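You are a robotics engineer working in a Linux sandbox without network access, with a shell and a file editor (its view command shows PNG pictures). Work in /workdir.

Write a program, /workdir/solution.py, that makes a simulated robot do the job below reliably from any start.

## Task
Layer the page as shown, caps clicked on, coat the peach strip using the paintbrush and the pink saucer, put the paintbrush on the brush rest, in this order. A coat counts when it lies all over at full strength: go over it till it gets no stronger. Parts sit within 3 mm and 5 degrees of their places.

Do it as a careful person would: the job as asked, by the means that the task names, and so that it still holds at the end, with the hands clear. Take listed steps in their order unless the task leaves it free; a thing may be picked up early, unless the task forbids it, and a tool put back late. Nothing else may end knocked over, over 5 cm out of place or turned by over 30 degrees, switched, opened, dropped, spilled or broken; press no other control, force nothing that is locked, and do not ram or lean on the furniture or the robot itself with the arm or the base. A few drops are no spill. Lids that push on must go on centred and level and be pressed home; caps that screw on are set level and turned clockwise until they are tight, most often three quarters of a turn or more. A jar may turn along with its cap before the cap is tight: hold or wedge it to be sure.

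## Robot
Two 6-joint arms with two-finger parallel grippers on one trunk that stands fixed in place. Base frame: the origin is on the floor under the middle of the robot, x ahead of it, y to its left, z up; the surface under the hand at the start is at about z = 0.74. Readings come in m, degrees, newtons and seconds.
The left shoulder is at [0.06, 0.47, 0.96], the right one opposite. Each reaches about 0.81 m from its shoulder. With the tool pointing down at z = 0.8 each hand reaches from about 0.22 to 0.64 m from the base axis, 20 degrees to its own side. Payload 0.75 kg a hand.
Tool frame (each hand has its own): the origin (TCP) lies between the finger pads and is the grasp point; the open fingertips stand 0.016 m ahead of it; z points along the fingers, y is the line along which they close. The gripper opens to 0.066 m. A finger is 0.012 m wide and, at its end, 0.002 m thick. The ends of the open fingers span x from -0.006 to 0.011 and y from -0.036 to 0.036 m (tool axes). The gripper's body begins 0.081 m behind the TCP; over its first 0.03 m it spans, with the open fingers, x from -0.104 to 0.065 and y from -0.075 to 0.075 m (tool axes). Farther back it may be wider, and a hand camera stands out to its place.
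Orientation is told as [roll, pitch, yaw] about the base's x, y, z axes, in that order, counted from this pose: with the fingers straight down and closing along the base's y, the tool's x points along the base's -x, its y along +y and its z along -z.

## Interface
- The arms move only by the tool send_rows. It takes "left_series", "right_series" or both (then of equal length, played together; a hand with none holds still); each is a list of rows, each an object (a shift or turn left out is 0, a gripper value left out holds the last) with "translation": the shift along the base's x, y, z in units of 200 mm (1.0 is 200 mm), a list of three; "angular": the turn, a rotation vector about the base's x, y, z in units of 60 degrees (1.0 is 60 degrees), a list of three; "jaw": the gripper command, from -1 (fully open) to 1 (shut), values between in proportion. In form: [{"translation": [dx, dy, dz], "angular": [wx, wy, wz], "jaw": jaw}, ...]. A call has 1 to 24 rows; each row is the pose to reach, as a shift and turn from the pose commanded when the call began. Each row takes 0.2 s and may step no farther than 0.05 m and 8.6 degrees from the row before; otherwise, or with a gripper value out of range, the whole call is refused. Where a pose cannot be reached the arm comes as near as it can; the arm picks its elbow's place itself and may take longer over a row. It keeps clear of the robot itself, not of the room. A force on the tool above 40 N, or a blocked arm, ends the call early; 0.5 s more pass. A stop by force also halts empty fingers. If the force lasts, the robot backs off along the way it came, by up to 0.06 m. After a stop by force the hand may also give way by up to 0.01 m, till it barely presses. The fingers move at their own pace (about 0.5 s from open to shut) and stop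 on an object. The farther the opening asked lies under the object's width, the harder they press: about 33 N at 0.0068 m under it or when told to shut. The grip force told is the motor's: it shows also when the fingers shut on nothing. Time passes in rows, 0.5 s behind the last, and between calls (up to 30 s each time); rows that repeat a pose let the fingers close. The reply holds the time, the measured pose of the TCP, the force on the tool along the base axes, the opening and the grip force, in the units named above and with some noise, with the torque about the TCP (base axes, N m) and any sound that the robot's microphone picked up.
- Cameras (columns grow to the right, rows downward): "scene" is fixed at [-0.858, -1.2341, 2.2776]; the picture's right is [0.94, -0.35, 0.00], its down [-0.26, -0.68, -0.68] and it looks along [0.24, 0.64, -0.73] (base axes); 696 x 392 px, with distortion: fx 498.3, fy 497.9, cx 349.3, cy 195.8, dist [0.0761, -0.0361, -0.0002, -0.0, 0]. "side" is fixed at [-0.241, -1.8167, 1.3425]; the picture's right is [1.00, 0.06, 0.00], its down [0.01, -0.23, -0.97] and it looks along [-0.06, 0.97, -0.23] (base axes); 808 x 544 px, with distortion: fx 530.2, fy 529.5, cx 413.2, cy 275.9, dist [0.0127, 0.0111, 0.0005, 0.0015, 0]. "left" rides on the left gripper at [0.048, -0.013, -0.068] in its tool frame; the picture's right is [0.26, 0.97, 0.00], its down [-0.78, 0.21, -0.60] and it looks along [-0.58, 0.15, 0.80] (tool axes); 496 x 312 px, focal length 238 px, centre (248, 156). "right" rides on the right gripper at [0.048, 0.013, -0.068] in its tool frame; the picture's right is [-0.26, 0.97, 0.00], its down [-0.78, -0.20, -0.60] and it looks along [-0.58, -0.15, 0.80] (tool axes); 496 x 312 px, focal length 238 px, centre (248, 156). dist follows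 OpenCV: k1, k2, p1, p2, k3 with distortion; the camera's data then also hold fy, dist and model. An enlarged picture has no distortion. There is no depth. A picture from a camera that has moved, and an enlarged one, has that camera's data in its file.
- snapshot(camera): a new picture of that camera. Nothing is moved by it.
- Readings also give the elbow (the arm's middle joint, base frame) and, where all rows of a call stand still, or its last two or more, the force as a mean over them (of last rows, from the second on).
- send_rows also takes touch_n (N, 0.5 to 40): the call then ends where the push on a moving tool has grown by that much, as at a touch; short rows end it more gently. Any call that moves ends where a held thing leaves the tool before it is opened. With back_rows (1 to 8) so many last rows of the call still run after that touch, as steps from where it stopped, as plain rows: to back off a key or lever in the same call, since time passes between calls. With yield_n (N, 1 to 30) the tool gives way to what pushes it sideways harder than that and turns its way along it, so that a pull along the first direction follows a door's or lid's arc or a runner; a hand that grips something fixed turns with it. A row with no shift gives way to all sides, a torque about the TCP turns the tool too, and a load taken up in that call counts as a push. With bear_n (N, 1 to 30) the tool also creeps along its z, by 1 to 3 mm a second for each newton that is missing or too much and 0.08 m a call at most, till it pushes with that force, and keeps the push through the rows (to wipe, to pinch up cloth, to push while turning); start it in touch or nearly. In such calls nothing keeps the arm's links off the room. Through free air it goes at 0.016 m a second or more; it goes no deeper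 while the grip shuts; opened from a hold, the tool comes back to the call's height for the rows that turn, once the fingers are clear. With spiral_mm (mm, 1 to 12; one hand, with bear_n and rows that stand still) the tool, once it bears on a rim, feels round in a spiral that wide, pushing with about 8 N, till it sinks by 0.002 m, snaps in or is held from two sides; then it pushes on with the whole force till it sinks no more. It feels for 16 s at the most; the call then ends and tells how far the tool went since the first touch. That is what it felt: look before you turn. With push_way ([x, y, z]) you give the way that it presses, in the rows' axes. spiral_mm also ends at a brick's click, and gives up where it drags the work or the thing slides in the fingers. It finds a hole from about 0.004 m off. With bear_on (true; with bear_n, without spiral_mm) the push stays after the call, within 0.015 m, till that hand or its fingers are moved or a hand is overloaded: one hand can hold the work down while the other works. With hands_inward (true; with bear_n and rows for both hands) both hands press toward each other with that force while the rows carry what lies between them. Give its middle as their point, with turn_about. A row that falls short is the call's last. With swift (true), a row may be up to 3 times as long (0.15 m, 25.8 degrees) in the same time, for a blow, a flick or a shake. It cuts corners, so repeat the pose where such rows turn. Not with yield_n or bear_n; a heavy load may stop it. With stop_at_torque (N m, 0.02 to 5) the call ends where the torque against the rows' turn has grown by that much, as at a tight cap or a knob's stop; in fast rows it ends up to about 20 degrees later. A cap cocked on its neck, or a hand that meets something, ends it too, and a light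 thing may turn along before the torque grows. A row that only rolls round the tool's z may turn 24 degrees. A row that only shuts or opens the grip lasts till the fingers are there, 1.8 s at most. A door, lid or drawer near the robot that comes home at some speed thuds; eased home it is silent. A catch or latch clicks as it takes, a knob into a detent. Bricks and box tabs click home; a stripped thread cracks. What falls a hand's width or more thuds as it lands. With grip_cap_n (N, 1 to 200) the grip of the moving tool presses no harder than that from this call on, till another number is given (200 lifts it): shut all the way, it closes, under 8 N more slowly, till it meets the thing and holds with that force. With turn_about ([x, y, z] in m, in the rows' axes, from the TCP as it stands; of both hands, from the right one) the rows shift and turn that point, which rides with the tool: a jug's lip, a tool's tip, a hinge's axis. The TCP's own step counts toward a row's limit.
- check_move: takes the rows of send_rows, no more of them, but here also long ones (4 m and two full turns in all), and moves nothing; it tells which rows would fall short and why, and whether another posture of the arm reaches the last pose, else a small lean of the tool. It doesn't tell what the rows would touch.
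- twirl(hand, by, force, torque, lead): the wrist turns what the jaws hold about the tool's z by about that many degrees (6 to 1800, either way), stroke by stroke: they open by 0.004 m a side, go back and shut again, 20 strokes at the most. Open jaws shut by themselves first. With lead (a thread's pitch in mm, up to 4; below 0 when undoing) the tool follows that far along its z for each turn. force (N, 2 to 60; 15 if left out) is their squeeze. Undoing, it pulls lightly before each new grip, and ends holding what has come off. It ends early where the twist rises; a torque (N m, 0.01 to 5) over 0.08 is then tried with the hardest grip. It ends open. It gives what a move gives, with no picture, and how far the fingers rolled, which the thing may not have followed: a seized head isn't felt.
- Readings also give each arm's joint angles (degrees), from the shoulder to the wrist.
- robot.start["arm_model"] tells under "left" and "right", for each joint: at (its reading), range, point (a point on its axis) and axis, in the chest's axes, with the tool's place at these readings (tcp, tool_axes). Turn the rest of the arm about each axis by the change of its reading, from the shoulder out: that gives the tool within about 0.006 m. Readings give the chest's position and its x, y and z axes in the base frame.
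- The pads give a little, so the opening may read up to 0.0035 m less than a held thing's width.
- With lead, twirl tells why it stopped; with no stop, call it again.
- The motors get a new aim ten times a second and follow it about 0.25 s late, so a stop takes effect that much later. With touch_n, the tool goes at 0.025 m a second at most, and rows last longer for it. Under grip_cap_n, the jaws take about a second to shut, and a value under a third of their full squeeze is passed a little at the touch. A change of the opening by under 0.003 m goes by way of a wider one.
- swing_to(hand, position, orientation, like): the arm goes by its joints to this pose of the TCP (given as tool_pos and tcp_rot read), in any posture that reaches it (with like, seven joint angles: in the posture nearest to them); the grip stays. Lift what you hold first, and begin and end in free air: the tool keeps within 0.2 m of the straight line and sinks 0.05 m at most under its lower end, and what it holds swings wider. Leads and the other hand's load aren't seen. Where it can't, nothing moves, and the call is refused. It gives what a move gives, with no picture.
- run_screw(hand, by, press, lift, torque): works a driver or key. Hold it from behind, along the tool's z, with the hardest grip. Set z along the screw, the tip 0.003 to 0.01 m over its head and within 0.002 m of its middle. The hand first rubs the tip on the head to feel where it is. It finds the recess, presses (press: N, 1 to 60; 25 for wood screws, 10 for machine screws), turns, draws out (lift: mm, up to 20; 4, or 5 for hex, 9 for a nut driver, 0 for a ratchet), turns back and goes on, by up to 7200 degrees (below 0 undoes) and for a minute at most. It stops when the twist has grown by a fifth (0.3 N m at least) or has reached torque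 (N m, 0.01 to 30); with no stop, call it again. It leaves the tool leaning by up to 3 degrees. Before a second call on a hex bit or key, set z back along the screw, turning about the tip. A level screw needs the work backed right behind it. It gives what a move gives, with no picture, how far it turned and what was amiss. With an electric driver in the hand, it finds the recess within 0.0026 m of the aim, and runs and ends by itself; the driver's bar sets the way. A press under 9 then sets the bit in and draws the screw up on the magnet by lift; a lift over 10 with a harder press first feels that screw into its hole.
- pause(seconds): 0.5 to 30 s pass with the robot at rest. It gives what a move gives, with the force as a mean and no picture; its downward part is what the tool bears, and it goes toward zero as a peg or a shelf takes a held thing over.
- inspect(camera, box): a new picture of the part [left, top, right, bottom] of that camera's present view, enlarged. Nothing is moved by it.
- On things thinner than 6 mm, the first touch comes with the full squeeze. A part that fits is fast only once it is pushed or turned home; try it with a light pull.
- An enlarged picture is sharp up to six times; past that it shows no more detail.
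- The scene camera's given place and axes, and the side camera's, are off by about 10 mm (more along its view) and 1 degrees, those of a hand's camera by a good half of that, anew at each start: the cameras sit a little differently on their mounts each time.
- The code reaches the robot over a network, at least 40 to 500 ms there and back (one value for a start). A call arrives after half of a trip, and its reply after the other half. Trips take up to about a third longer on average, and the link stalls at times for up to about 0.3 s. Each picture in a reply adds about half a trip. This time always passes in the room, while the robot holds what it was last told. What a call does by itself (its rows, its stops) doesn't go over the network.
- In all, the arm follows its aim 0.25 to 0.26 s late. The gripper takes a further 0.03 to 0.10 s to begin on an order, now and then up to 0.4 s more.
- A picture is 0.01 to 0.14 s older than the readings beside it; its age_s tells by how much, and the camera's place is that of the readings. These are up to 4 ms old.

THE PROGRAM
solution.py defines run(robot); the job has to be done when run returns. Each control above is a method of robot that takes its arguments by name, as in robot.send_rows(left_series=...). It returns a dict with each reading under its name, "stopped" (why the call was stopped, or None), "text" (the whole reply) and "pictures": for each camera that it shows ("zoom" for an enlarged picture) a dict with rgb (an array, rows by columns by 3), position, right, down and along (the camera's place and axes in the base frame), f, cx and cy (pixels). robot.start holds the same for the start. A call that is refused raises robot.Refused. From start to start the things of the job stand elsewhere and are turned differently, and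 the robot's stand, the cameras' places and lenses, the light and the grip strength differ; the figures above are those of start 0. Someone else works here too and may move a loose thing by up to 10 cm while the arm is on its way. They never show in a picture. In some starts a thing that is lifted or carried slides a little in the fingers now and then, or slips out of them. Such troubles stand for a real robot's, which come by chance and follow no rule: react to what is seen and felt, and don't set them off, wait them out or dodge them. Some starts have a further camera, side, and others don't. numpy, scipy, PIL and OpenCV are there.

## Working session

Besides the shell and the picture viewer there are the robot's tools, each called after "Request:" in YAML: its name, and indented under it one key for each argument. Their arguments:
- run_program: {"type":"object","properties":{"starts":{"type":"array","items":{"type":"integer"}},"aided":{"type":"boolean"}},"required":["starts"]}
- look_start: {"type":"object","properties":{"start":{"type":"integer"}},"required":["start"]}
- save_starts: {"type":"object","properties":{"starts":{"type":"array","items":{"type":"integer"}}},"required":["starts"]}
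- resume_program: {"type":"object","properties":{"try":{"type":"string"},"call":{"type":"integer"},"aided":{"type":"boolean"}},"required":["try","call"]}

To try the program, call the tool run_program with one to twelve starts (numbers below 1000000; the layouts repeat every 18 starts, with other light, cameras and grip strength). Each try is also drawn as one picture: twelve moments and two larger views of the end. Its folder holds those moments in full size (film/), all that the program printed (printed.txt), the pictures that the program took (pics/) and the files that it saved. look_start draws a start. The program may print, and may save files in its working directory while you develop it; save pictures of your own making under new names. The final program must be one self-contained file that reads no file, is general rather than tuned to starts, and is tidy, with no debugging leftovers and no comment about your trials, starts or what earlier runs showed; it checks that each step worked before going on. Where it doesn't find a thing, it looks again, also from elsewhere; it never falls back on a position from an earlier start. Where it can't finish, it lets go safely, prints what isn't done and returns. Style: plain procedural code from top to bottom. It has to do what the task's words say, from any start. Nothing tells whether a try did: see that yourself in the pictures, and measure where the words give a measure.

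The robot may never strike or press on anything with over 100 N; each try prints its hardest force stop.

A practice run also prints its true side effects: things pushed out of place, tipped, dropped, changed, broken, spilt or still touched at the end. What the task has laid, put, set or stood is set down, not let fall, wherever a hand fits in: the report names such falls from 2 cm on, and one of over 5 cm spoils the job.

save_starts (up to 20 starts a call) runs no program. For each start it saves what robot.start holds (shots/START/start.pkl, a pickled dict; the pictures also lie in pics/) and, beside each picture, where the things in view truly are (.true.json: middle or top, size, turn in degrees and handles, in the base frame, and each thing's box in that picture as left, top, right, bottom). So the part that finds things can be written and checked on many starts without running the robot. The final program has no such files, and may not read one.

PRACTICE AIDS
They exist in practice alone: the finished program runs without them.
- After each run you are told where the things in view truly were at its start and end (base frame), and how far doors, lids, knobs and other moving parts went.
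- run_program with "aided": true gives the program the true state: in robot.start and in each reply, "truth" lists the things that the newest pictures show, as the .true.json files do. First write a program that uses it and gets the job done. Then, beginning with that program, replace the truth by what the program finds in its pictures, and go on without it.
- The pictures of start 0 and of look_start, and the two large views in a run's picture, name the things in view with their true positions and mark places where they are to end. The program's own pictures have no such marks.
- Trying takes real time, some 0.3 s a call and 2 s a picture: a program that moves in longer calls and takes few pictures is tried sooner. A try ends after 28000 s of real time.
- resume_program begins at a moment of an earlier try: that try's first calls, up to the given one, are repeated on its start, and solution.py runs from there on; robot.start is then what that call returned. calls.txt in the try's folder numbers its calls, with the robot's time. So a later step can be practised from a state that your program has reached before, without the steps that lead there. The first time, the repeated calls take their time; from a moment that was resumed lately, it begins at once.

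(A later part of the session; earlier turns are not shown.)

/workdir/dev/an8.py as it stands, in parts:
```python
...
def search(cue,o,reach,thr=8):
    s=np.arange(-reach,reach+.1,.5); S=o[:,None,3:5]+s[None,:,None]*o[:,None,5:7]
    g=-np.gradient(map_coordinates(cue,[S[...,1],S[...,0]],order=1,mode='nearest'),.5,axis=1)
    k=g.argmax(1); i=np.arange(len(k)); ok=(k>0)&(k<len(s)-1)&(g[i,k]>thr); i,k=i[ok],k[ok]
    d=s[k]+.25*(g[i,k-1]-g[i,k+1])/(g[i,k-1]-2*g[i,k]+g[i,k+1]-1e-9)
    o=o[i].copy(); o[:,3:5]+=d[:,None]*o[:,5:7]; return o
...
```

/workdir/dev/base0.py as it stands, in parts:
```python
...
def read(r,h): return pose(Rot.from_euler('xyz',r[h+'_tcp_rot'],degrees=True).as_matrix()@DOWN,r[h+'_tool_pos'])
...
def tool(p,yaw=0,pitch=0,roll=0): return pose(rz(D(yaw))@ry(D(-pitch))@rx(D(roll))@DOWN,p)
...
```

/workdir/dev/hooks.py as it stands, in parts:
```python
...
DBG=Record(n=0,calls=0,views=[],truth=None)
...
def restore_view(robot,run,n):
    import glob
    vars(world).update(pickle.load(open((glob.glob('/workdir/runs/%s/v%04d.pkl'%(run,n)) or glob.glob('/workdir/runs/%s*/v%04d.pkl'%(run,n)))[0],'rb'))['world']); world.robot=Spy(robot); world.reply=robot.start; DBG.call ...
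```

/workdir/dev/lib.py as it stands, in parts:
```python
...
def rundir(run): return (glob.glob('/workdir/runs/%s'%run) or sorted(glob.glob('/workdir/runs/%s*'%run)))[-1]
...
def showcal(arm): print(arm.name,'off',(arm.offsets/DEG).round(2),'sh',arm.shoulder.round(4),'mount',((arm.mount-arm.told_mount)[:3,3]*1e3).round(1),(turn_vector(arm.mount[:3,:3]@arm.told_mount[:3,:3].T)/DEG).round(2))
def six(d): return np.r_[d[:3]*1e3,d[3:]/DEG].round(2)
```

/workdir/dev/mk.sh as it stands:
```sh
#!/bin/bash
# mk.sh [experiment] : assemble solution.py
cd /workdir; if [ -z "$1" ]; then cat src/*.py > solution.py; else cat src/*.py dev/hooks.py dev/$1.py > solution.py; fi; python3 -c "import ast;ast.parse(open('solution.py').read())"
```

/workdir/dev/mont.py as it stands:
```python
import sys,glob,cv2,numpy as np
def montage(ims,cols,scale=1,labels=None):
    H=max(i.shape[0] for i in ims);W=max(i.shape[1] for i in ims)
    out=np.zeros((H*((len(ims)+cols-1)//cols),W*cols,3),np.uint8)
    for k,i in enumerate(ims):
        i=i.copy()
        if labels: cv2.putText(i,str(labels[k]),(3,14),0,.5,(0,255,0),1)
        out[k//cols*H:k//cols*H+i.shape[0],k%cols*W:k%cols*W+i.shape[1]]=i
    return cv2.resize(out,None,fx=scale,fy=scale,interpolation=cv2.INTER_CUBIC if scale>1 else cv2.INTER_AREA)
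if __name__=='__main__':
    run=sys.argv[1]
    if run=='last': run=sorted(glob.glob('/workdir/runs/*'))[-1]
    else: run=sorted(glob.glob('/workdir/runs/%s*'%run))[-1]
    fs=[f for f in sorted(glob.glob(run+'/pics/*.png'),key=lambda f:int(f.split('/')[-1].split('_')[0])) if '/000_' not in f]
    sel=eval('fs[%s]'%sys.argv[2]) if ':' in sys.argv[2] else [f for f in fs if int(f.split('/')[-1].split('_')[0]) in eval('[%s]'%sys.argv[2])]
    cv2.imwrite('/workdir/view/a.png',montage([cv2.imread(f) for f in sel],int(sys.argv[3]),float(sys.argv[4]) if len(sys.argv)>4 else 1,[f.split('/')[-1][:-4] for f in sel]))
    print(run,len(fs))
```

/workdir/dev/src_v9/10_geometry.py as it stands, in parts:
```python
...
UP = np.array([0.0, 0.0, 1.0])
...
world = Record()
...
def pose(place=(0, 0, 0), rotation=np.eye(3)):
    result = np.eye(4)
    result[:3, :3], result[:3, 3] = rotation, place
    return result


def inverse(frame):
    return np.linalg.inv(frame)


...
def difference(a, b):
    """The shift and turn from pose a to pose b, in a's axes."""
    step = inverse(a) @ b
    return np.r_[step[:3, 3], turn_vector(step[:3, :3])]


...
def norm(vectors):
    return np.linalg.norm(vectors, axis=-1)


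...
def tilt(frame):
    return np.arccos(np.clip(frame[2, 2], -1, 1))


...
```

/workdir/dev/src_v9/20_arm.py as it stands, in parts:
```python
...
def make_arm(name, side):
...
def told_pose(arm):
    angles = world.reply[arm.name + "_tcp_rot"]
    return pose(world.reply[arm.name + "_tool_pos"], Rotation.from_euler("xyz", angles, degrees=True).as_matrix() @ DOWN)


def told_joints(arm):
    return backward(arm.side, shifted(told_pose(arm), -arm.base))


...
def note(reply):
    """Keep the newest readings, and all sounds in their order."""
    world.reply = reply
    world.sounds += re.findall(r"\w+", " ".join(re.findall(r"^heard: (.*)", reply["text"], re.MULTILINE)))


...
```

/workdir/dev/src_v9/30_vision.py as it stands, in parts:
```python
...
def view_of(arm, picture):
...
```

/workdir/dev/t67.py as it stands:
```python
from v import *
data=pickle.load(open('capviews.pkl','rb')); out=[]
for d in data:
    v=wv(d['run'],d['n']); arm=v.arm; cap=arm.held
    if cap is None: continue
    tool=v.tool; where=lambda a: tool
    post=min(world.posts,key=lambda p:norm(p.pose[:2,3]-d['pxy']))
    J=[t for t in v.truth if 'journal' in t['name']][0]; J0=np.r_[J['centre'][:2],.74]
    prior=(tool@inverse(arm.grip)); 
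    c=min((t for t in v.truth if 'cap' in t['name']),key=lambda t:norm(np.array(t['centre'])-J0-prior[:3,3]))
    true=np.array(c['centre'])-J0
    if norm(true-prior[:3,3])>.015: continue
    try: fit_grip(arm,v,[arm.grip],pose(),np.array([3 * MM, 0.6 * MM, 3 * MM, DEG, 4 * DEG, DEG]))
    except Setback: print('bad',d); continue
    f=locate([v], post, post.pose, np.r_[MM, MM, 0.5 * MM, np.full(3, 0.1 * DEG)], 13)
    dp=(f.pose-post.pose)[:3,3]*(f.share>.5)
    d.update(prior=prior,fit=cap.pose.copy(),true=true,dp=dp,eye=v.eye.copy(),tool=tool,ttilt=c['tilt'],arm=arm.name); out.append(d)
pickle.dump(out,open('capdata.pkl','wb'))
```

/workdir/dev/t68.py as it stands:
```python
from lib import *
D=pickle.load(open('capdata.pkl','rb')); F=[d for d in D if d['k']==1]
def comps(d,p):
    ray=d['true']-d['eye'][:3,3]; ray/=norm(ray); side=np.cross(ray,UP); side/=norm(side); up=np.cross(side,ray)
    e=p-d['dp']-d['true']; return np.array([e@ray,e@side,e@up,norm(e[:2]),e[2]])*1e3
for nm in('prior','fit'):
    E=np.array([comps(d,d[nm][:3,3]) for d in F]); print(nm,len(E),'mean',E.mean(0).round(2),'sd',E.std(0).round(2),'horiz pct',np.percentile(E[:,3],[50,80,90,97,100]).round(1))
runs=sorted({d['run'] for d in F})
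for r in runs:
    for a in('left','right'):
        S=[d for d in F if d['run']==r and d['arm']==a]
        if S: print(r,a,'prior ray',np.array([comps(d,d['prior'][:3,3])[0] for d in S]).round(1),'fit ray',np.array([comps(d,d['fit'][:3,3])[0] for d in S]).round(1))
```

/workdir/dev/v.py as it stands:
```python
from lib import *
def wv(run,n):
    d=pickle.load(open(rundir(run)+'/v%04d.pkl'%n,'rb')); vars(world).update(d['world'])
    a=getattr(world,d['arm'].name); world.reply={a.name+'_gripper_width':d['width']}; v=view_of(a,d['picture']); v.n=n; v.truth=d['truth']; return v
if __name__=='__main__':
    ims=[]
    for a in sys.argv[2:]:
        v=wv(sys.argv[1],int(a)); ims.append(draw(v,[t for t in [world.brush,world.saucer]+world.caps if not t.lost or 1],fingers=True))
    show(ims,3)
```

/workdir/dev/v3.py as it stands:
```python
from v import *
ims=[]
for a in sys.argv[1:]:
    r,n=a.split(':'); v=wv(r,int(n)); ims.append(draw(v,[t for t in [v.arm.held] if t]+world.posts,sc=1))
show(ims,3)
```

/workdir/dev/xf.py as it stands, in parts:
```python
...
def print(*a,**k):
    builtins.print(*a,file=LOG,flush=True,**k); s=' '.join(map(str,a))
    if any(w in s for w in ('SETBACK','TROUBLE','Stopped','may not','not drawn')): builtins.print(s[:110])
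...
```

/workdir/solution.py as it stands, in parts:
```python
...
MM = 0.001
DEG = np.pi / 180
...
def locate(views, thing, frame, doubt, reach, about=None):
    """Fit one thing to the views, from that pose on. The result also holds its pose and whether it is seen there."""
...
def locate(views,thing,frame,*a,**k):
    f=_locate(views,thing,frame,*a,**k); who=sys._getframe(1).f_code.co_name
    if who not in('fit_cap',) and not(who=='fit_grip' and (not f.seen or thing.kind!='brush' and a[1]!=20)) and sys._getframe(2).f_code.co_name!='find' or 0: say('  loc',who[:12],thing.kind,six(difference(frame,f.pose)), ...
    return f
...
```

```bash
cd /workdir/dev && sed -i 's/tool=v.tool; where=lambda a: tool/tool=v.tool; lib.where=lambda a: tool/; s/^from v import \*/from v import *\nimport lib/' t67.py && time python3 t67.py && python3 t68.py
```

```text
prior 189 mean [-0.3   0.01 -0.71  1.15 -0.34] sd [1.26 0.5  0.79 0.64 1.1 ] horiz pct [1.  1.6 1.9 2.5 4.1]
fit 189 mean [ 0.82 -0.01 -0.72  0.88 -1.01] sd [1.09 0.47 0.43 0.51 0.84] horiz pct [0.8 1.2 1.6 1.9 3.1]
066_start36 left prior ray [ 0.3  0.3 -0.4] fit ray [0.6 2.5 0.8]
066_start36 right prior ray [1.4 1.2 0.5 0.5] fit ray [1.9 4.4 1.5 1.4]
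066_start43 left prior ray [-1.1] fit ray [0.1]
066_start43 right prior ray [1.1 2.1 1.6] fit ray [2.1 0.7 1.2]
066_start44 left prior ray [ 0.6 -1.8 -0.6] fit ray [ 1.6  0.2 -0.4]
066_start44 right prior ray [-0.6 -1.  -1.3] fit ray [-0.   1.  -0.7]
066_start45 left prior ray [-0.3 -1.  -0.4 -1. ] fit ray [ 0.5  1.6  0.2 -0.1]
066_start45 right prior ray [0.7 0.3] fit ray [0.5 0.8]
066_start47 left prior ray [-1.1 -1.9 -1.  -1.6 -1.1] fit ray [1.1 1.3 1.7 1.3 1.5]
066_start47 right prior ray [-1.9 -0.8 -0. ] fit ray [0.8 0.6 0.6]
066_start48 left prior ray [1.] fit ray [2.5]
066_start48 right prior ray [-0.8 -1.9 -2.7 -1.5 -0.7] fit ray [ 0.9 -0.  -0.   1.   0.1]
066_start51 right prior ray [ 0.1 -0.5  0.5  0.3 -0.3  1. ] fit ray [ 1.4 -0.   1.1  0.8  0.4  0.8]
066_start52 left prior ray [-1.5 -1.8 -1.6] fit ray [0.6 1.  1.9]
066_start52 right prior ray [-0.1 -1.3 -1.3] fit ray [ 0.5 -0.3  0.2]
066_start53 right prior ray [-1.1 -0.6 -0.7 -0.2 -0.   0.2 -0.7] fit ray [ 2.6 -1.2 -1.2 -1.1 -0.6  1.8  0.2]
072_start58 right prior ray [-1.7 -1.8 -2.1 -0.2 -0.6 -0.3 -1.6] fit ray [ 0.9  0.2  0.9  0.1 -1.1  1.2 -0.6]
072_start61 left prior ray [-1.9] fit ray [-0.4]
072_start61 right prior ray [-0.5 -1.5 -0.1 -0.5 -1. ] fit ray [ 1.  -0.7 -0.1  1.2 -0.1]
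072_start67 left prior ray [-0.6 -1.3 -0.1 -2.  -0.4 -1.  -0.7] fit ray [2.1 1.5 2.2 3.  1.2 1.7 1.5]
074_start56 left prior ray [-1.] fit ray [1.3]
074_start56 right prior ray [-0.6 -0.2 -0.2 -1.  -0.5] fit ray [0.5 3.1 1.5 0.6 1.2]
074_start57 left prior ray [ 2.   2.6 -0.8  0.2  0.2 -0.7] fit ray [ 2.7  3.1  0.8  0.3 -1.7 -0. ]
074_start57 right prior ray [-0.3] fit ray [-0.3]
074_start59 left prior ray [-0.1 -0.5 -0.2  0.1 -0.8] fit ray [ 1.1  2.2  0.9  1.3 -0.2]
074_start59 right prior ray [-0.3] fit ray [0.7]
074_start60 left prior ray [-1.5] fit ray [0.4]
074_start60 right prior ray [-0.2 -2.1  1.1 -0.6 -2.3] fit ray [ 2.7 -0.7  0.8  1.2 -2.1]
074_start64 left prior ray [-2.  -0.6 -1.4 -2.2  0.1] fit ray [-0.5  1.  -1.2  0.1 -0. ]
074_start64 right prior ray [-0.] fit ray [0.6]
074_start68 left prior ray [-0.1  0.8  0.3  0.   0.6] fit ray [ 0.7  1.6  0.2 -1.1  0.7]
074_start68 right prior ray [0.8] fit ray [1.8]
081_start100 left prior ray [-1.6  0.2 -0.4 -0.8 -1. ] fit ray [0.3 0.9 0.2 1.1 0. ]
081_start100 right prior ray [-1.3] fit ray [-0.2]
081_start101 left prior ray [4.6 4.3 4.5 4.8] fit ray [0.9 1.1 1.5 1.3]
081_start101 right prior ray [-0.4  1.7] fit ray [0.7 1.9]
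081_start102 left prior ray [3.2] fit ray [4.4]
081_start102 right prior ray [-0.4 -1.  -1.8 -1.3 -1.5] fit ray [ 1.8  0.9  0.4  0.8 -0.2]
081_start103 left prior ray [-1.6 -1.8 -1.5 -0.6 -2.4 -1.1] fit ray [ 0.7  0.4  0.8  0.7 -0.1 -0.4]
081_start104 left prior ray [ 0.5  1.  -0.4  1.4  0.8] fit ray [ 1.   2.8 -0.4 -1.5  0.1]
081_start104 right prior ray [0.2] fit ray [1.7]
081_start105 right prior ray [-0.2 -2.2  1.4  1.4 -0.3  0. ] fit ray [ 1.7 -1.8  2.1  1.  -0.2 -0.5]
081_start106 left prior ray [-1.  -0.3 -1.4] fit ray [-0.3  0.1  0. ]
081_start106 right prior ray [ 0.2 -0.9 -0.1] fit ray [1.6 1.1 1.7]
081_start107 right prior ray [-0.6 -0.9 -1.3 -0.4  0.1 -0.5 -0.1] fit ray [ 1.7  0.1 -1.8 -1.5  1.1  0.9  0.1]
081_start108 left prior ray [-0.3  0.5] fit ray [0.8 2.1]
081_start108 right prior ray [1.9 1.6 1.7] fit ray [0.6 0.8 0.5]
081_start109 left prior ray [-2.] fit ray [0.4]
081_start109 right prior ray [ 0.1  1.  -0.3 -0.3  0.3] fit ray [2.3 1.5 0.2 2.1 1. ]
081_start110 left prior ray [-1.2] fit ray [0.2]
081_start110 right prior ray [ 0.6 -1.2 -0.4 -1.3 -1.1 -1.4 -0.8 -0.4] fit ray [2.1 1.3 1.3 2.5 2.  1.5 3.3 2.8]
081_start111 left prior ray [ 1.4  1.4 -1.5  0.2  0.1  1.5] fit ray [2.1 1.6 0.5 1.1 1.1 1.3]
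081_start111 right prior ray [-0.3] fit ray [1.2]
real	0m17.638s
user	0m17.550s
sys	0m0.206s
```

```bash
cd /workdir/dev && cat >> t68.py <<'E'
for d in F:
    if d['run'] in('081_start101',): print(d['n'],d['arm'],comps(d,d['prior'][:3,3]).round(1),comps(d,d['fit'][:3,3]).round(1),(d['dp']*1e3).round(1))
E
python3 t68.py | tail -6; grep "TAKE.*cap\|grip cap\|held\|press\|see_before_g cap\|SETB" ../runs/081_start101/log.txt | awk '/TAKE.*cap/{p=1} p' | head -50 | cut -c1-150
```

```text
217 left [ 4.6  1.3 -0.4  3.4 -3.3] [ 0.9  0.4 -0.9  0.4 -1.3] [ 1.3 -2.4  0.6]
234 left [ 4.3  0.9  0.4  4.1 -1.7] [ 1.1 -0.  -0.   0.9 -0.6] [ 1.6 -2.   0.9]
272 left [ 4.5  0.3 -1.4  1.9 -4.3] [ 1.5 -0.4 -1.4  0.4 -2. ] [-0.7 -1.8  0.2]
297 right [-0.4  0.5 -0.7  0.9 -0.1] [ 0.7  0.5 -1.   0.6 -1.2] [0.3 0.6 0.1]
331 left [ 4.8  1.6 -1.6  3.8 -3.7] [ 1.3  0.7 -1.2  0.9 -1.7] [ 1.3 -1.8  0.8]
350 right [ 1.7 -1.3 -0.8  1.6 -1.7] [ 1.9 -1.1 -1.   1.3 -2. ] [ 0.  -0.1  0. ]
[206] TAKE left cap [-143 -102   16] tilt 1 yaw -60 pitch 19 w 0.03 score 2.99
[211]   loc see_before_g cap [-0.3 -3.1  0.1  0.  -0.  -0. ] 57 0.85 True
[214]   held 0.0124 [-2.7 -1.8  0.8 -0.   0.   0. ]
[217]   grip cap [ 1.1 -0.2 -0.7  1.9  0.2  0.1]
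[223]   press 12 from 4.3 to [-0.2 -0.3 -0.5] [4.31, -3.33, 14.94] ['snap']
[225] TAKE left cap [-72 -99  16] tilt 1 yaw -85 pitch 34 w 0.03 score 2.18
[228]   loc see_before_g cap [-0.9 -4.5 -0.   0.  -0.  -0. ] 64 0.96 True
[231]   held 0.0124 [-2.5 -1.3  3.1 -0.   0.   0. ]
[234]   grip cap [ 0.9  0.2  0.4  2.5 -0.4  0.2]
[240]   press 12 from 4.8 to [-0.6  0.2  0.7] [3.54, -3.51, 14.61] ['snap']
[242] TAKE right cap [  64 -100   15] tilt 1 yaw 39 pitch 26 w 0.03 score -1.24
[247]   loc see_before_g cap [ 1.1 -0.5  0.   0.  -0.  -0. ] 61 0.91 True
[250]   held 0.0124 [-1.5 -1.1 -0.9  0.  -0.  -0. ]
[258] TAKE left cap [-130 -101   16] tilt 1 yaw -59 pitch 10 w 0.03 score 3.22
[263]   loc see_before_g cap [-0.9 -2.3  0.1  0.   0.  -0. ] 48 0.73 True
[269]   held 0.0124 [-0.9 -2.   1.4  0.   0.  -0. ]
[272]   grip cap [ 1.3 -0.4 -0.7 -1.5 -1.4 -0. ]
[275]   press 12 from 3.2 to [-0.2 -0.1  0.5] [0.39, -1.0, 16.07] []
[276]   press 22 from 0.5 to [ 0.3  0.  -0.2] [1.07, -0.61, 26.2] []
[280]   grip cap [-0.5  0.6  0.8 -0.2  0.1  0. ]
[284]   press 12 from 4.3 to [ 0.2 -0.1  1.2] [-1.84, 1.94, 19.76] []
[285]   press 22 from 1.2 to [ 0.3 -0.1  0.3] [-0.43, 0.73, 28.77] ['snap']
[287] TAKE right cap [  17 -471    6] tilt 1 yaw 5 pitch 10 w 0.03 score 3.41
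[291]   loc see_before_g cap [ 0.2 -0.2 -0.1  0.  -0.   0. ] 57 0.89 True
[294]   held 0.0126 [-0.4 -0.3 -0.2 -0.  -0.  -0. ]
[297]   grip cap [ 1.1 -0.4 -1.   0.1 -2.5  0.1]
[300]   press 12 from 5.6 to [-0.1 -0.3 -0.6] [0.24, 0.1, 15.3] ['snap']
[302] TAKE right cap [ -78 -267   16] tilt 1 yaw 65 pitch 10 w 0.03 score -0.93
[305]   loc see_before_g cap [-0.   0.4  0.1 -0.   0.  -0. ] 46 0.72 True
[308]   held 0.0126 [-0.4  0.2  0.6 -0.   0.   0. ]
  [309] STOPPED stopped in row 13 (right hand): the held thing left the tool; the commanded pose is now the measured one
[310] SETBACK something has slipped from the fingers
[320] TAKE left cap [ -95 -176   16] tilt 0 yaw -60 pitch 34 w 0.03 score 2.45
[325]   loc see_before_g cap [ 0.4 -3.3 -0.1  0.  -0.  -0. ] 65 0.96 True
[328]   held 0.0124 [-3.4 -1.3  1.1 -0.   0.   0. ]
[331]   grip cap [ 1.  -0.2  0.3  2.4  0.6  0.1]
[335]   press 12 from 4.4 to [-0.1  0.2 -0.3] [7.27, -5.56, 13.09] ['snap']
[337] TAKE right cap [-134 -473    6] tilt 0 yaw -66 pitch 20 w 0.03 score 3.04
[341]   loc see_before_g cap [-0.2 -0.  -0.  -0.   0.  -0. ] 56 0.85 True
[346]   held 0.0126 [ 0.7 -0.2 -0.6  0.  -0.  -0. ]
[350]   grip cap [-0.9 -0.3 -1.4 -0.1  0.7 -0.1]
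[353]   press 12 from 5.6 to [ 0.3 -0.8 -2.2] [2.17, 3.1, 14.5] ['snap']
[367]   press 22 from 5.0 to [-0.3  0.7  2.7] [-1.71, 1.57, 34.15] ['snap']
[377]   held 0.0108 [-0.3 -0.4  0.7  0.1 -0.1 -0.1]
```

```bash
cd /workdir/dev && cat > t69.py <<'E'
from lib import *
for s in sorted(glob.glob('/workdir/shots/*/start.pkl'))[:40]:
    d=pickle.load(open(s,'rb')); world.reply=d; o=[]
    for name,side in(('left',-1),('right',1)):
        arm=make_arm(name,side); p=d['pictures'][name]
        axes=Rotation.from_matrix(np.array([p["right"],p["down"],p["along"]]).T).as_matrix()
        o.append(six(difference(arm.told_mount,inverse(told_pose(arm))@pose(p['position'],axes))).round(1)); o.append(p['f'])
    print(s.split('/')[-2],*o)
E
python3 t69.py; ls ../runs/081_start101/pics | head -5
```

```text
0 [ 0.2  0.1 -0.1  0.   0.  -0. ] 238.0 [-0.  -0.  -0.3  0.   0.  -0.1] 238.0
1 [ 0.  -0.  -0.4 -0.   0.  -0. ] 238.0 [ 0.3  0.2  0.  -0.1 -0.  -0.1] 238.0
10 [ 0.2 -0.   0.2 -0.1 -0.2  0. ] 238.0 [-0.3 -0.3 -0.4 -0.  -0.1 -0. ] 238.0
1000 [-0.1  0.   0.1 -0.  -0.  -0. ] 238.0 [ 0.1 -0.2 -0.  -0.1 -0.  -0.1] 238.0
11 [ 0.6  0.1 -0.2 -0.1 -0.  -0.1] 238.0 [-0.6 -0.4 -0.2 -0.  -0.1 -0. ] 238.0
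12 [-0.2 -0.2  0.1  0.1 -0.  -0. ] 238.0 [ 0.4  0.1 -0.1  0.1 -0.  -0. ] 238.0
13 [ 0.  -0.1  0.  -0.   0.  -0. ] 238.0 [-0.   0.3  0.2  0.   0.  -0.1] 238.0
14 [ 0.4 -0.1  0.2 -0.  -0.  -0.1] 238.0 [-0.6  0.3 -0.1 -0.  -0.  -0.1] 238.0
15 [-0.   0.2  0.  -0.1 -0.  -0. ] 238.0 [ 0.  -0.4 -0.1 -0.1  0.   0. ] 238.0
16 [ 0.2 -0.  -0.1  0.1 -0.  -0.1] 238.0 [-0.6 -0.1  0.2  0.   0.  -0.2] 238.0
17 [ 0.3 -0.   0.3 -0.1 -0.1 -0. ] 238.0 [-0.2 -0.4 -0.4 -0.  -0.  -0. ] 238.0
18 [ 0.2 -0.1  0.4 -0.1 -0.  -0. ] 238.0 [-0.2 -0.3 -0.2 -0.  -0.  -0. ] 238.0
19 [ 0.5  0.   0.2 -0.  -0.  -0.1] 238.0 [ 0.5  0.  -0.4 -0.1  0.  -0.1] 238.0
2 [ 0.   0.2  0.  -0.1 -0.2 -0.1] 238.0 [ 0.4  0.1  0.  -0.1 -0.2 -0.1] 238.0
20 [ 0.3 -0.2  0.1  0.  -0.1  0. ] 238.0 [ 0.2  0.4  0.2  0.  -0.1 -0. ] 238.0
21 [ 0.2  0.2 -0.3 -0.1 -0.  -0. ] 238.0 [ 0.1 -0.  -0.2 -0.   0.  -0. ] 238.0
22 [ 0.4  0.1  0.2 -0.1 -0.1 -0.2] 238.0 [-0.5 -0.3 -0.4 -0.2  0.  -0.1] 238.0
26 [ 0.2  0.1  0.1 -0.1 -0.2 -0.1] 238.0 [-0.6 -0.2 -0.2 -0.  -0.1 -0.1] 238.0
3 [ 0.   0.1  0.2  0.1 -0.1 -0.1] 238.0 [ 0.  -0.2 -0.4  0.  -0.  -0. ] 238.0
36 [ 0.4  0.1 -0.  -0.1 -0.  -0.1] 238.0 [-0.1 -0.3  0.1 -0.1  0.1 -0. ] 238.0
4 [ 0.2  0.   0.2 -0.   0.1 -0.1] 238.0 [-0.6 -0.3 -0.1  0.   0.  -0. ] 238.0
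5 [ 0.4 -0.1  0.1 -0.  -0.  -0.1] 238.0 [-0.6  0.2 -0.1 -0.  -0.  -0.1] 238.0
54321 [ 0.7  0.1 -0.  -0.1 -0.2 -0. ] 238.0 [-0.6  0.2 -0.1 -0.1 -0.1 -0. ] 238.0
6 [-0.   0.1 -0.  -0.  -0.1  0. ] 238.0 [-0.4  0.1  0.3 -0.  -0.1 -0. ] 238.0
7 [ 0.1 -0.1 -0.4 -0.2 -0.  -0.1] 238.0 [ 0.2 -0.1  0.2 -0.2  0.   0. ] 238.0
8 [ 0.1  0.1  0.  -0.  -0.1 -0. ] 238.0 [-0.8 -0.1 -0.1 -0.1 -0.  -0.1] 238.0
9 [ 0.4 -0.   0.1 -0.   0.  -0.1] 238.0 [-0.2 -1.3  0.5 -0.   0.  -0.2] 238.0
000_left.json
000_left.png
000_right.json
000_right.png
000_scene.json
```

```bash
cd /workdir/dev && awk '/^\[206\]/{p=1} p{print} /\[242\]/{exit}' ../runs/081_start101/log.txt | cut -c1-150; python3 v3.py 081_start101:211 081_start101:216 081_start101:217 081_start101:233 081_start101:234 081_start101:272
```

```text
[206] check [-133 -472    6] -> [(array([-134, -473,    6]), 0, 117)]
[206] TAKE left cap [-143 -102   16] tilt 1 yaw -60 pitch 19 w 0.03 score 2.99
  [210] sight left True [ 0.2 -3.5 -0.6 -0.1  0.6  0.6] left [ 0.1 -3.  -0.1 -0.1  0.6  0.6]
[211]   loc see_before_g cap [-0.3 -3.1  0.1  0.  -0.  -0. ] 57 0.85 True
[212]   settle 0.5 mm 0
[213]   settle 0.8 mm 0
[214]   held 0.0124 [-2.7 -1.8  0.8 -0.   0.   0. ]
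  [216] sight left True [ 2.3 -2.2 -0.1 -0.1  0.1 -0. ] left [ 1.7 -1.5  0.4 -0.1  0.  -0.1]
[217]   grip cap [ 1.1 -0.2 -0.7  1.9  0.2  0.1]
[217]   loc seat_cap post [ 1.3 -2.4  0.6  0.   0.  -0. ] 15 0.83 False
[221]   settle 0.4 mm 4
  [223] heard: snap
[223]   press 12 from 4.3 to [-0.2 -0.3 -0.5] [4.31, -3.33, 14.94] ['snap']
  [223] let go [85.3 38.4 51.2] F [3.2, -3.2, 16.5] [4.31, -3.33, 14.94] w 0.0124 33.1
CKPT  225
[225] STEP cap_post [array([ 86, -40,  29])] t=438
[225] TAKE left cap [-72 -99  16] tilt 1 yaw -85 pitch 34 w 0.03 score 2.18
  [227] sight left False [0. 0. 0. 0. 0. 0.] left [0. 0. 0. 0. 0. 0.]
[228]   loc see_before_g cap [-0.9 -4.5 -0.   0.  -0.  -0. ] 64 0.96 True
[229]   settle 0.7 mm 0
[230]   settle 0.5 mm 0
[231]   held 0.0124 [-2.5 -1.3  3.1 -0.   0.   0. ]
  [233] sight left True [ 1.  -2.1 -1.1 -0.1  0.2 -0. ] left [ 0.8 -1.8 -0.9 -0.1  0.1 -0. ]
[234]   grip cap [ 0.9  0.2  0.4  2.5 -0.4  0.2]
[234]   loc seat_cap post [ 1.6 -2.   0.9 -0.   0.  -0. ] 18 0.86 True
[238]   settle 0.6 mm 4
  [240] heard: snap
[240]   press 12 from 4.8 to [-0.6  0.2  0.7] [3.54, -3.51, 14.61] ['snap']
  [240] let go [ 81.9 -38.3  51.8] F [3.3, -3.5, 16.1] [3.54, -3.51, 14.61] w 0.0124 33.0
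CKPT  242
[242] STEP cap_post [array([-86,  40,  29])] t=462
```

View /workdir/view/a.png

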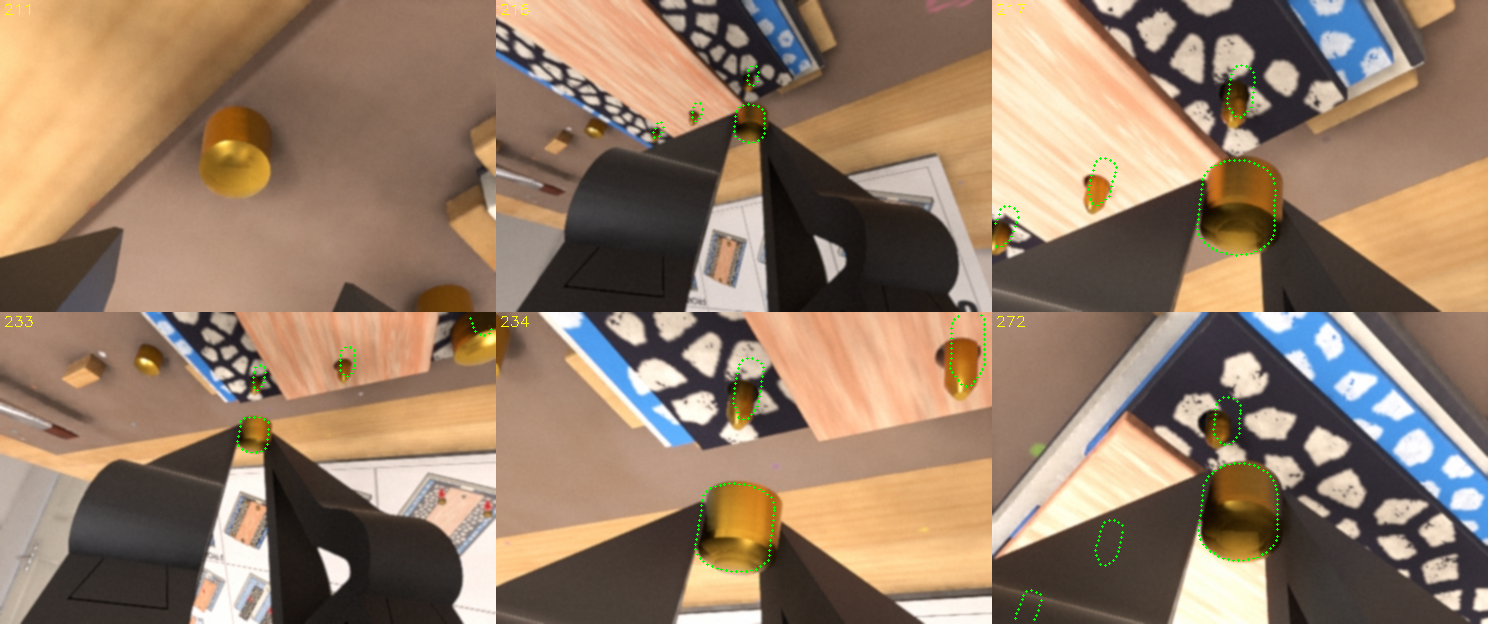

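```bash
cd /workdir/dev && cat > t70.py <<'E'
from v import *
import lib
for n in (211,216,217):
    v=wv('081_start101',n); print(n,(v.q/DEG).round(2),(v.tool[:3,3]*1e3).round(1)); showcal(v.arm)
arm=v.arm; lib.where=lambda a:v.tool
g=arm.grip; cap=arm.held; doubt=np.array([3 * MM, 0.6 * MM, 3 * MM, DEG, 4 * DEG, DEG])
for more,reach in ((.5,9),(1,20),(2,30)):
    f=locate([v],cap,v.tool@inverse(g),doubt*more,reach,v.tool); print(six(difference(v.tool@inverse(g),f.pose)),f.count,f.share)
E
python3 t70.py; diff <(cat ../src/*.py) <(head -n $(cat ../src/*.py | wc -l) ../runs/081_start101/solution.py) && echo same
```

```text
211 [61.18 48.19 67.24 -1.25 45.76  3.46] [-141.7 -104.8   62.5]
left off [-0.29 -0.36  0.22  1.38 -1.   -3.6 ] sh [-0.4343  0.4214  0.2216] mount [  7.9  -3.1 -12.7] [ 0.1  -0.04  0.21]
216 [ 34.72  59.66  42.29   5.29  59.89 -15.66] [89.4 38.4 74.3]
left off [-0.29 -0.36  0.22  1.38 -1.   -3.6 ] sh [-0.4343  0.4214  0.2216] mount [  7.9  -3.1 -12.7] [ 0.1  -0.04  0.21]
217 [ 34.72  59.71  42.21   5.29  59.92 -15.65] [89.4 39.2 73.7]
left off [-0.51 -0.13 -0.06  1.37 -1.   -3.82] sh [-0.4364  0.4207  0.222 ] mount [  7.9  -3.1 -13. ] [ 0.08 -0.01  0.21]
[-1.32  2.82  1.94  1.92  0.69  0.06] 42 0.9333333333333333
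[-1.41  2.92  2.07  2.37  0.83  0.07] 43 0.9772727272727273
[-1.43  2.93  2.09  2.44  0.45  0.03] 41 0.9318181818181818
same
```

Request:
save_starts:
  starts: [101]

```text
shots/101: start.pkl, pics/000_scene.true.json, pics/000_right.true.json, pics/000_left.true.json, pics/000_side.true.json
```

```bash
cd /workdir/dev && python3 t69.py | grep "^101"; cat > x32.py <<'E'
def run(robot):
    restore_view(robot,'081_start101',211); DBG.deep=0; arm=world.left
    world.reply=robot.start
    print('reply',(told_joints(arm)/DEG).round(2),world.reply['left_joint angles'],world.reply['left_tool_pos'],world.reply['left_tcp_rot'])
    r=robot.snapshot(camera='left'); print(r.keys()); v=view_of(arm,r['pictures']['left']); print('view',(v.q/DEG).round(2)); print(r['text'][:600])
    note(robot.pause(seconds=.5)); print('reply',(told_joints(arm)/DEG).round(2),world.reply['left_joint angles'],world.reply['left_tool_pos'],world.reply['left_tcp_rot'])
E
./mk.sh x32
```

```text
101 [ 0.3 -0.2  4.8 -0.  -0.  -0. ] 238.0 [ 0.   0.3  0.4 -0.1  0.  -0. ] 238.0
```

Request:
resume_program:
  try: "081_start101"
  call: 215

```text
start 101: the program ran to its end; ended at 428 s after 2 calls; force stops 0; side effects: page cap3 is still touched; picture: runs/084_start101/film.png
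truly, at the start (base frame, m): blue strip middle [0.49, 0.275, 0.763], turned -90.0 degrees; blue strip middle [0.49, -0.1, 0.763], turned -90.0 degrees; black strip middle [0.49, 0.355, 0.763], turned -90.0 degrees; black strip middle [0.49, 0.425, 0.763], turned -90.0 degrees; peach strip middle [0.49, 0.188, 0.763], turned -90.0 degrees; post cap middle [0.357, -0.423, 0.746], turned -149.0 degrees; post cap middle [0.412, -0.217, 0.755], turned -72.0 degrees; post cap middle [0.347, -0.052, 0.755], turned -47.0 degrees; post cap middle [0.555, -0.05, 0.755], turned -117.0 degrees; post cap middle [0.508, -0.421, 0.746], turned 11.0 degrees; post cap middle [0.418, -0.049, 0.755], turned 71.0 degrees; paintbrush middle [0.467, -0.185, 0.77], turned 0.0 degrees; pink saucer middle [0.466, -0.317, 0.755], turned -73.0 degrees; brush rest top [0.465, -0.185, 0.765], turned 90.0 degrees; journal with brass posts middle [0.49, 0.05, 0.765], turned -90.0 degrees; brown work board middle [0.49, 0.05, 0.755], turned -90.0 degrees
truly, at the end (base frame, m): blue strip middle [0.49, 0.09, 0.763], turned -89.0 degrees; blue strip middle [0.491, 0.011, 0.763], turned -90.0 degrees; black strip middle [0.49, 0.09, 0.767], turned -90.0 degrees; black strip middle [0.49, 0.011, 0.767], turned -90.0 degrees; peach strip middle [0.49, 0.051, 0.771], turned -90.0 degrees; post cap middle [0.357, -0.423, 0.746], turned -149.0 degrees; post cap middle [0.412, -0.217, 0.755], turned -72.0 degrees; post cap middle [0.577, 0.094, 0.801], turned -37.0 degrees; post cap middle [0.555, -0.05, 0.755], turned -117.0 degrees; post cap middle [0.508, -0.421, 0.746], turned 11.0 degrees; paintbrush middle [0.467, -0.185, 0.77], turned 0.0 degrees; pink saucer middle [0.466, -0.317, 0.755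], turned -73.0 degrees; brush rest top [0.465, -0.185, 0.765], turned 90.0 degrees; journal with brass posts middle [0.49, 0.05, 0.765], turned -90.0 degrees; brown work board middle [0.49, 0.05, 0.755], turned -90.0 degrees; paintbrush bristles middle [0.572, -0.185, 0.771], turned to 0.1 degrees (shut -45.0, open 45.0)
truly, parts that move: paintbrush bristles turns from -45 (shut) to 45 (open) degrees: 0.1 at the start, 0.1 to 0.1 on the way, 0.1 at the end
reply [ 34.72  58.08  44.85   5.22  58.89 -15.68] [34.7, 58.3, 0.0, 44.6, 5.3, 59.1, -15.8] [0.5782, 0.092, 0.8114] [-0.1, -18.8, -48.4]
dict_keys(['stopped', 'text', 'taken', 'pictures'])
view [ 34.73  59.66  42.28   5.24  59.9  -15.62]
taken
reply [ 34.72  58.13  44.77   5.22  58.92 -15.68] [34.7, 58.3, 0.0, 44.6, 5.3, 59.1, -15.8] [0.5783, 0.0919, 0.8113] [-0.1, -18.8, -48.4]
```

```bash
cd /workdir/dev && cat > t71.py <<'E'
from lib import *
D=pickle.load(open('capdata.pkl','rb')); F=[d for d in D if d['k']==1 and not(d['run']=='081_start101' and d['arm']=='left')]
def comps(d,p):
    ray=d['true']-d['eye'][:3,3]; ray/=norm(ray); side=np.cross(ray,UP); side/=norm(side); up=np.cross(side,ray)
    e=p-d['dp']-d['true']; h=ray*[1,1,0]/norm(ray[:2]); return np.array([e@ray,e@side,e@up,e@h,e[2]])*1e3
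P_=np.array([comps(d,d['prior'][:3,3]) for d in F]); Q=np.array([comps(d,d['fit'][:3,3]) for d in F])
print('corr',np.corrcoef(P_[:,0],Q[:,0])[0,1])
for a in (0,.25,.4,.5,.6,.75,1):
    E=[]
    for d in F:
        ray=d['fit'][:3,3]-d['eye'][:3,3]; ray/=norm(ray); E.append(comps(d,d['fit'][:3,3]+a*ray*(ray@(d['prior']-d['fit'])[:3,3])))
    E=np.array(E); print(a,'mean',E.mean(0).round(2),'sd',E.std(0).round(2),np.percentile(E[:,3],[1,5,50,95,99]).round(1))
for d,p,q in zip(F,P_,Q):
    if np.hypot(*(p-q)[1:3])>1.3: print(d['run'],d['n'],'true-prior',((d['true']+d['dp']-d['prior'][:3,3])*1e3).round(1),'prior',p.round(1),'fit',q.round(1),'tilt',d['ttilt'],round(tilt(d['fit'])/DEG),'pitch',round(np.arccos(-d['tool'][2,2])/DEG))
print('later')
for d in D:
    if d['k']>1: print(d['run'],d['n'],comps(d,d['prior'][:3,3]).round(1),comps(d,d['fit'][:3,3]).round(1),'tilt',d['ttilt'],round(tilt(d['fit'])/DEG))
E
python3 t71.py
```

```text
corr 0.38573342909100977
0 mean [ 0.81 -0.01 -0.72  0.21 -1.  ] sd [1.1  0.47 0.42 0.89 0.85] [-1.7 -1.3  0.2  1.7  2.7]
0.25 mean [ 0.51 -0.01 -0.71 -0.03 -0.82] sd [0.96 0.46 0.42 0.78 0.76] [-1.6 -1.3 -0.1  1.1  2.4]
0.4 mean [ 0.32 -0.01 -0.71 -0.18 -0.71] sd [0.91 0.46 0.42 0.74 0.73] [-1.6 -1.4 -0.2  0.9  2.1]
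0.5 mean [ 0.2  -0.01 -0.71 -0.27 -0.64] sd [0.9  0.46 0.42 0.73 0.72] [-1.7 -1.4 -0.3  0.9  1.9]
0.6 mean [ 0.08 -0.01 -0.71 -0.37 -0.56] sd [0.9  0.46 0.42 0.74 0.71] [-1.8 -1.5 -0.4  0.8  1.7]
0.75 mean [-0.1  -0.01 -0.71 -0.51 -0.45] sd [0.93 0.46 0.42 0.76 0.72] [-1.9 -1.7 -0.6  0.8  1.4]
1 mean [-0.41 -0.01 -0.71 -0.75 -0.27] sd [1.05 0.46 0.42 0.85 0.77] [-2.2 -2.  -0.8  0.8  1.4]
066_start47 268 true-prior [ 0.9 -0.6 -1.7] prior [-1.9  0.1  0.6 -1.1  1.7] fit [ 1.3  0.2 -0.8  0.5 -1.5] tilt 1 1 pitch 20
066_start53 211 true-prior [ 0.3  0.3 -1.3] prior [-1.1  0.   0.8 -0.4  1.3] fit [ 2.6  0.1 -0.7  1.7 -2.1] tilt 1 1 pitch 27
074_start57 208 true-prior [ 0.7 -0.4  4.7] prior [ 2.  -0.1 -4.4 -0.8 -4.7] fit [ 2.7  0.1 -1.   1.7 -2.3] tilt 0 2 pitch 34
074_start57 248 true-prior [-0.2  1.6  3. ] prior [ 2.6  0.8 -2.1  1.5 -3. ] fit [ 3.1  0.7 -0.5  2.6 -1.8] tilt 1 2 pitch 40
074_start57 328 true-prior [ 0.7 -1.3  1.6] prior [ 0.2 -0.4 -2.1 -1.4 -1.6] fit [ 0.3 -0.3 -0.8 -0.4 -0.8] tilt 0 1 pitch 20
081_start104 191 true-prior [ 0.4 -0.5  2.4] prior [ 1.   0.3 -2.3 -0.6 -2.4] fit [ 2.8  0.5 -0.9  1.7 -2.4] tilt 2 3 pitch 27
081_start105 234 true-prior [0.8 0.7 2.1] prior [ 1.4  0.1 -1.9 -1.1 -2.1] fit [ 1.  -0.2 -0.3  0.2 -1. ] tilt 2 2 pitch 0
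081_start111 441 true-prior [ 0.5 -0.4  3.1] prior [ 1.5  0.1 -2.8 -0.6 -3.1] fit [ 1.3 -0.1 -0.5  0.7 -1.2] tilt 2 1 pitch 20
later
066_start36 234 [ 4.5 -0.7 -5.1  0.5 -6.8] [ 2.4 -0.2  0.   1.9 -1.4] tilt 38 3
066_start47 294 [ 0.5  0.9 -0.8  0.1 -0.9] [ 1.4  0.8 -0.8  0.9 -1.3] tilt 3 1
066_start47 392 [ 1.4 -0.2 -6.3 -1.5 -6.3] [ 1.1  0.3 -0.9  0.6 -1.3] tilt 11 13
066_start52 212 [ 0.7  0.7 -0.2  0.3 -0.7] [ 0.6  0.7 -0.3  0.2 -0.6] tilt 1 3
066_start53 254 [ 5.   0.5 -2.   0.4 -5.4] [ 0.2  0.1  0.2  0.3 -0.1] tilt 23 4
072_start58 299 [ 0.3  0.6 -2.9 -0.9 -2.7] [ 0.4 -0.4  0.1  0.4 -0.1] tilt 31 10
072_start67 218 [ 3.   1.1 -3.4  0.8 -4.4] [ 1.5  1.6  0.4  1.5 -0.4] tilt 27 5
074_start57 257 [ 2.  -0.  -5.1 -0.2 -5.5] [ 0.7  0.  -1.2  0.1 -1.4] tilt 7 4
081_start101 280 [ 5.7 -0.2 -0.8  2.9 -4.9] [ 0.1 -0.2 -1.2 -0.9 -0.8] tilt 1 2
081_start102 207 [ 3.4  0.3 -4.3  1.  -5.4] [ 3.3  0.1 -0.9  2.5 -2.3] tilt 8 2
081_start102 285 [ 1.2 -1.  -0.2  0.9 -0.8] [ 1.8 -1.  -0.5  1.4 -1.3] tilt 0 1
081_start107 346 [ 3.2  0.6 -3.5 -1.  -4.6] [-0.9  0.6 -0.4 -0.9  0.5] tilt 7 3
081_start108 279 [ 4.  -1.1 -2.7  1.  -4.7] [ 2.7 -1.3 -0.   1.9 -1.9] tilt 6 1
081_start108 287 [ 1.4 -0.7 -1.5 -0.  -2. ] [ 0.9 -0.6 -1.4 -0.4 -1.6] tilt 5 1
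081_start108 297 [ 1.2 -1.3 -0.7  0.4 -1.3] [ 1.4 -1.2 -1.2  0.2 -1.8] tilt 4 0
081_start110 293 [ 0.9  0.2 -3.4 -0.5 -3.5] [ 0.4 -0.6 -0.9  0.  -1. ] tilt 8 7
081_start110 303 [ 0.9 -0.5 -1.2  0.2 -1.5] [ 1.9 -0.7 -0.9  1.2 -1.8] tilt 9 5
081_start110 316 [ 1.8  0.1 -1.5  0.6 -2.3] [ 1.6 -0.2 -0.8  0.9 -1.6] tilt 7 2
081_start110 364 [ 1.9  0.7 -6.5 -1.6 -6.6] [ 1.5  0.4 -1.3  0.7 -1.9] tilt 7 7
081_start110 375 [ 2.2  0.2 -2.2  0.5 -3.1] [ 2.6 -0.  -1.2  1.4 -2.5] tilt 10 3
081_start110 416 [ 0.8  0.7 -6.7 -1.9 -6.5] [ 1.5  0.1 -1.2  0.9 -1.7] tilt 10 6
081_start110 429 [ 2.5 -0.1 -1.7  1.4 -2.7] [ 1.8 -0.6 -0.8  1.2 -1.5] tilt 13 5
081_start110 464 [ 1.7 -0.1 -7.6 -2.3 -7.4] [ 0.9 -0.8 -1.2  0.2 -1.5] tilt 7 5
081_start110 503 [ 2.1  0.  -5.7 -0.7 -6. ] [ 1.1  0.3 -1.1  0.5 -1.5] tilt 8 6
081_start110 539 [ 1.1  0.3 -6.3 -1.3 -6.3] [-0.4 -0.2 -1.  -0.8 -0.7] tilt 29 11
081_start110 551 [ 0.7 -0.4 -0.7  0.3 -1. ] [ 2.  -0.6 -0.5  1.4 -1.4] tilt 15 4
081_start110 561 [ 2.6 -0.4 -0.4  2.  -1.8] [ 2.2 -0.5 -0.9  1.3 -2. ] tilt 13 3
081_start110 634 [ 4.3  0.4 -7.6  0.1 -8.8] [ 1.8 -0.4 -0.4  1.4 -1.2] tilt 26 6
081_start111 205 [ 1.3  0.9 -3.  -0.  -3.2] [ 1.6  0.7 -0.4  1.3 -1. ] tilt 11 7
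081_start111 215 [ 1.1 -0.  -0.8  0.6 -1.3] [ 3.9  0.4 -0.7  3.  -2.6] tilt 5 1
081_start111 228 [ 3.2 -0.6 -1.5  2.  -2.9] [ 2.7 -0.5 -0.9  1.9 -2.2] tilt 10 2
```

```bash
cd /workdir/dev && cat > t72.py <<'E'
from lib import *
D=pickle.load(open('capdata.pkl','rb')); F=[d for d in D if d['k']==1 and not(d['run']=='081_start101' and d['arm']=='left')]
def herr(d,p,dp=1):
    ray=d['true']-d['eye'][:3,3]; h=ray*[1,1,0]/norm(ray[:2]); return (p-dp*d['dp']-d['true'])@h*1e3
print('prior',np.mean([herr(d,d['prior'][:3,3]) for d in F]),np.std([herr(d,d['prior'][:3,3]) for d in F]))
for dp in (0,.5,1):
  for a in (0,.3,.5,.7,1):
    E=np.array([a*herr(d,d['prior'][:3,3],dp)+(1-a)*herr(d,d['fit'][:3,3],dp) for d in F]); print('dp',dp,'a',a,E.mean().round(2),E.std().round(2),np.percentile(E,[0,1,5,50,95,99,100]).round(1))
# failure vs error
import re
res={}
for r in {d['run'] for d in F}:
    L=open(rundir(r)+'/log.txt').read()
    for d in F:
        if d['run']==r:
            m=re.search(r'\[%d\]\s+grip cap.*?press 12 from (\S+) to .*?\] \[.*?\] (.*?)\n'%d['n'],L,re.S); d['ok']='snap' in m[2]; d['z0']=float(m[1])
E=np.array([herr(d,d['fit'][:3,3]) for d in F]); ok=np.array([d['ok'] for d in F]); pit=np.array([np.arccos(-d['tool'][2,2])/DEG for d in F]); z0=np.array([d['z0'] for d in F])
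for lo,hi in zip((-9,-1,-.5,0,.5,1,1.5),(-1,-.5,0,.5,1,1.5,9)):
    s=(E>=lo)&(E<hi); print(lo,hi,s.sum(),(~ok[s]).sum(),'| pitch>23:',(s&(pit>23)).sum(),(~ok[s&(pit>23)]).sum())
for lo,hi in ((0,4.5),(4.5,5.5),(5.5,7),(7,20)): s=(z0>=lo)&(z0<hi); print('z0',lo,hi,s.sum(),(~ok[s]).sum())
E
python3 t72.py
```

```text
prior -0.7487975030653022 0.8495300158943363
dp 0 a 0 0.3 1.05 [-2.2 -2.2 -1.5  0.4  2.   2.5  2.7]
dp 0 a 0.3 0.02 0.89 [-2.5 -2.2 -1.6  0.1  1.5  1.8  2.1]
dp 0 a 0.5 -0.17 0.82 [-2.7 -2.2 -1.6 -0.1  1.1  1.5  1.9]
dp 0 a 0.7 -0.36 0.79 [-2.8 -2.3 -1.7 -0.3  0.9  1.4  1.8]
dp 0 a 1 -0.65 0.83 [-3.1 -2.5 -1.9 -0.6  0.7  1.5  2.2]
dp 0.5 a 0 0.25 0.93 [-2.  -1.9 -1.3  0.3  1.8  2.5  2.9]
dp 0.5 a 0.3 -0.03 0.78 [-2.3 -1.8 -1.3  0.   1.2  1.6  2.1]
dp 0.5 a 0.5 -0.22 0.72 [-2.4 -1.9 -1.4 -0.2  0.9  1.3  1.9]
dp 0.5 a 0.7 -0.41 0.71 [-2.6 -2.  -1.6 -0.4  0.7  1.3  1.6]
dp 0.5 a 1 -0.7 0.79 [-2.9 -2.4 -1.9 -0.7  0.7  1.2  2. ]
dp 1 a 0 0.21 0.89 [-1.8 -1.7 -1.3  0.2  1.7  2.7  3.1]
dp 1 a 0.3 -0.08 0.76 [-2.1 -1.6 -1.4 -0.1  1.1  2.2  2.7]
dp 1 a 0.5 -0.27 0.73 [-2.2 -1.9 -1.4 -0.3  0.8  1.7  2.5]
dp 1 a 0.7 -0.46 0.74 [-2.4 -2.3 -1.6 -0.5  0.7  1.5  2.2]
dp 1 a 1 -0.75 0.85 [-2.9 -2.7 -2.1 -0.8  0.7  1.5  1.8]
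-9 -1 15 1 | pitch>23: 1 0
-1 -0.5 16 0 | pitch>23: 0 0
-0.5 0 45 1 | pitch>23: 6 0
0 0.5 45 3 | pitch>23: 16 2
0.5 1 35 5 | pitch>23: 16 5
1 1.5 13 5 | pitch>23: 10 4
1.5 9 16 10 | pitch>23: 13 8
z0 0 4.5 37 3
z0 4.5 5.5 52 5
z0 5.5 7 68 8
z0 7 20 28 9
```

```bash
cd /workdir && cat runs/0[6-8]*/log.txt | grep -o "heard:.*" | sort | uniq -c; grep -n "496\|312\|248\|156\|focal\|told_mount" src/*.py
```

```text
      1 heard: pop
    173 heard: snap
      1 heard: thud, thud
src/20_arm.py:58:    told_mount = pose([0.0475, 0.0128 * side, -0.0679 - 0.0003 * side], axes)
src/20_arm.py:60:    return Record(name=name, side=side, base=base, told_mount=told_mount, mount=told_mount,
src/20_arm.py:62:                  seen_mount=None, jaw=WIDEST, focal=238.0, held=None, grip=None)
src/30_vision.py:12:    told = pose(picture["position"], axes) @ inverse(arm.told_mount)
src/30_vision.py:39:        half = np.clip(arm.focal * span / seen[2], 84, 496) / 2 * np.array([1, 312 / 496])
src/30_vision.py:40:        middle = np.clip(arm.focal * seen[:2] / seen[2] + [248, 156], half, [496, 312] - half)
src/40_calibration.py:82:        arm.mount = shifted(arm.told_mount, shift)
```

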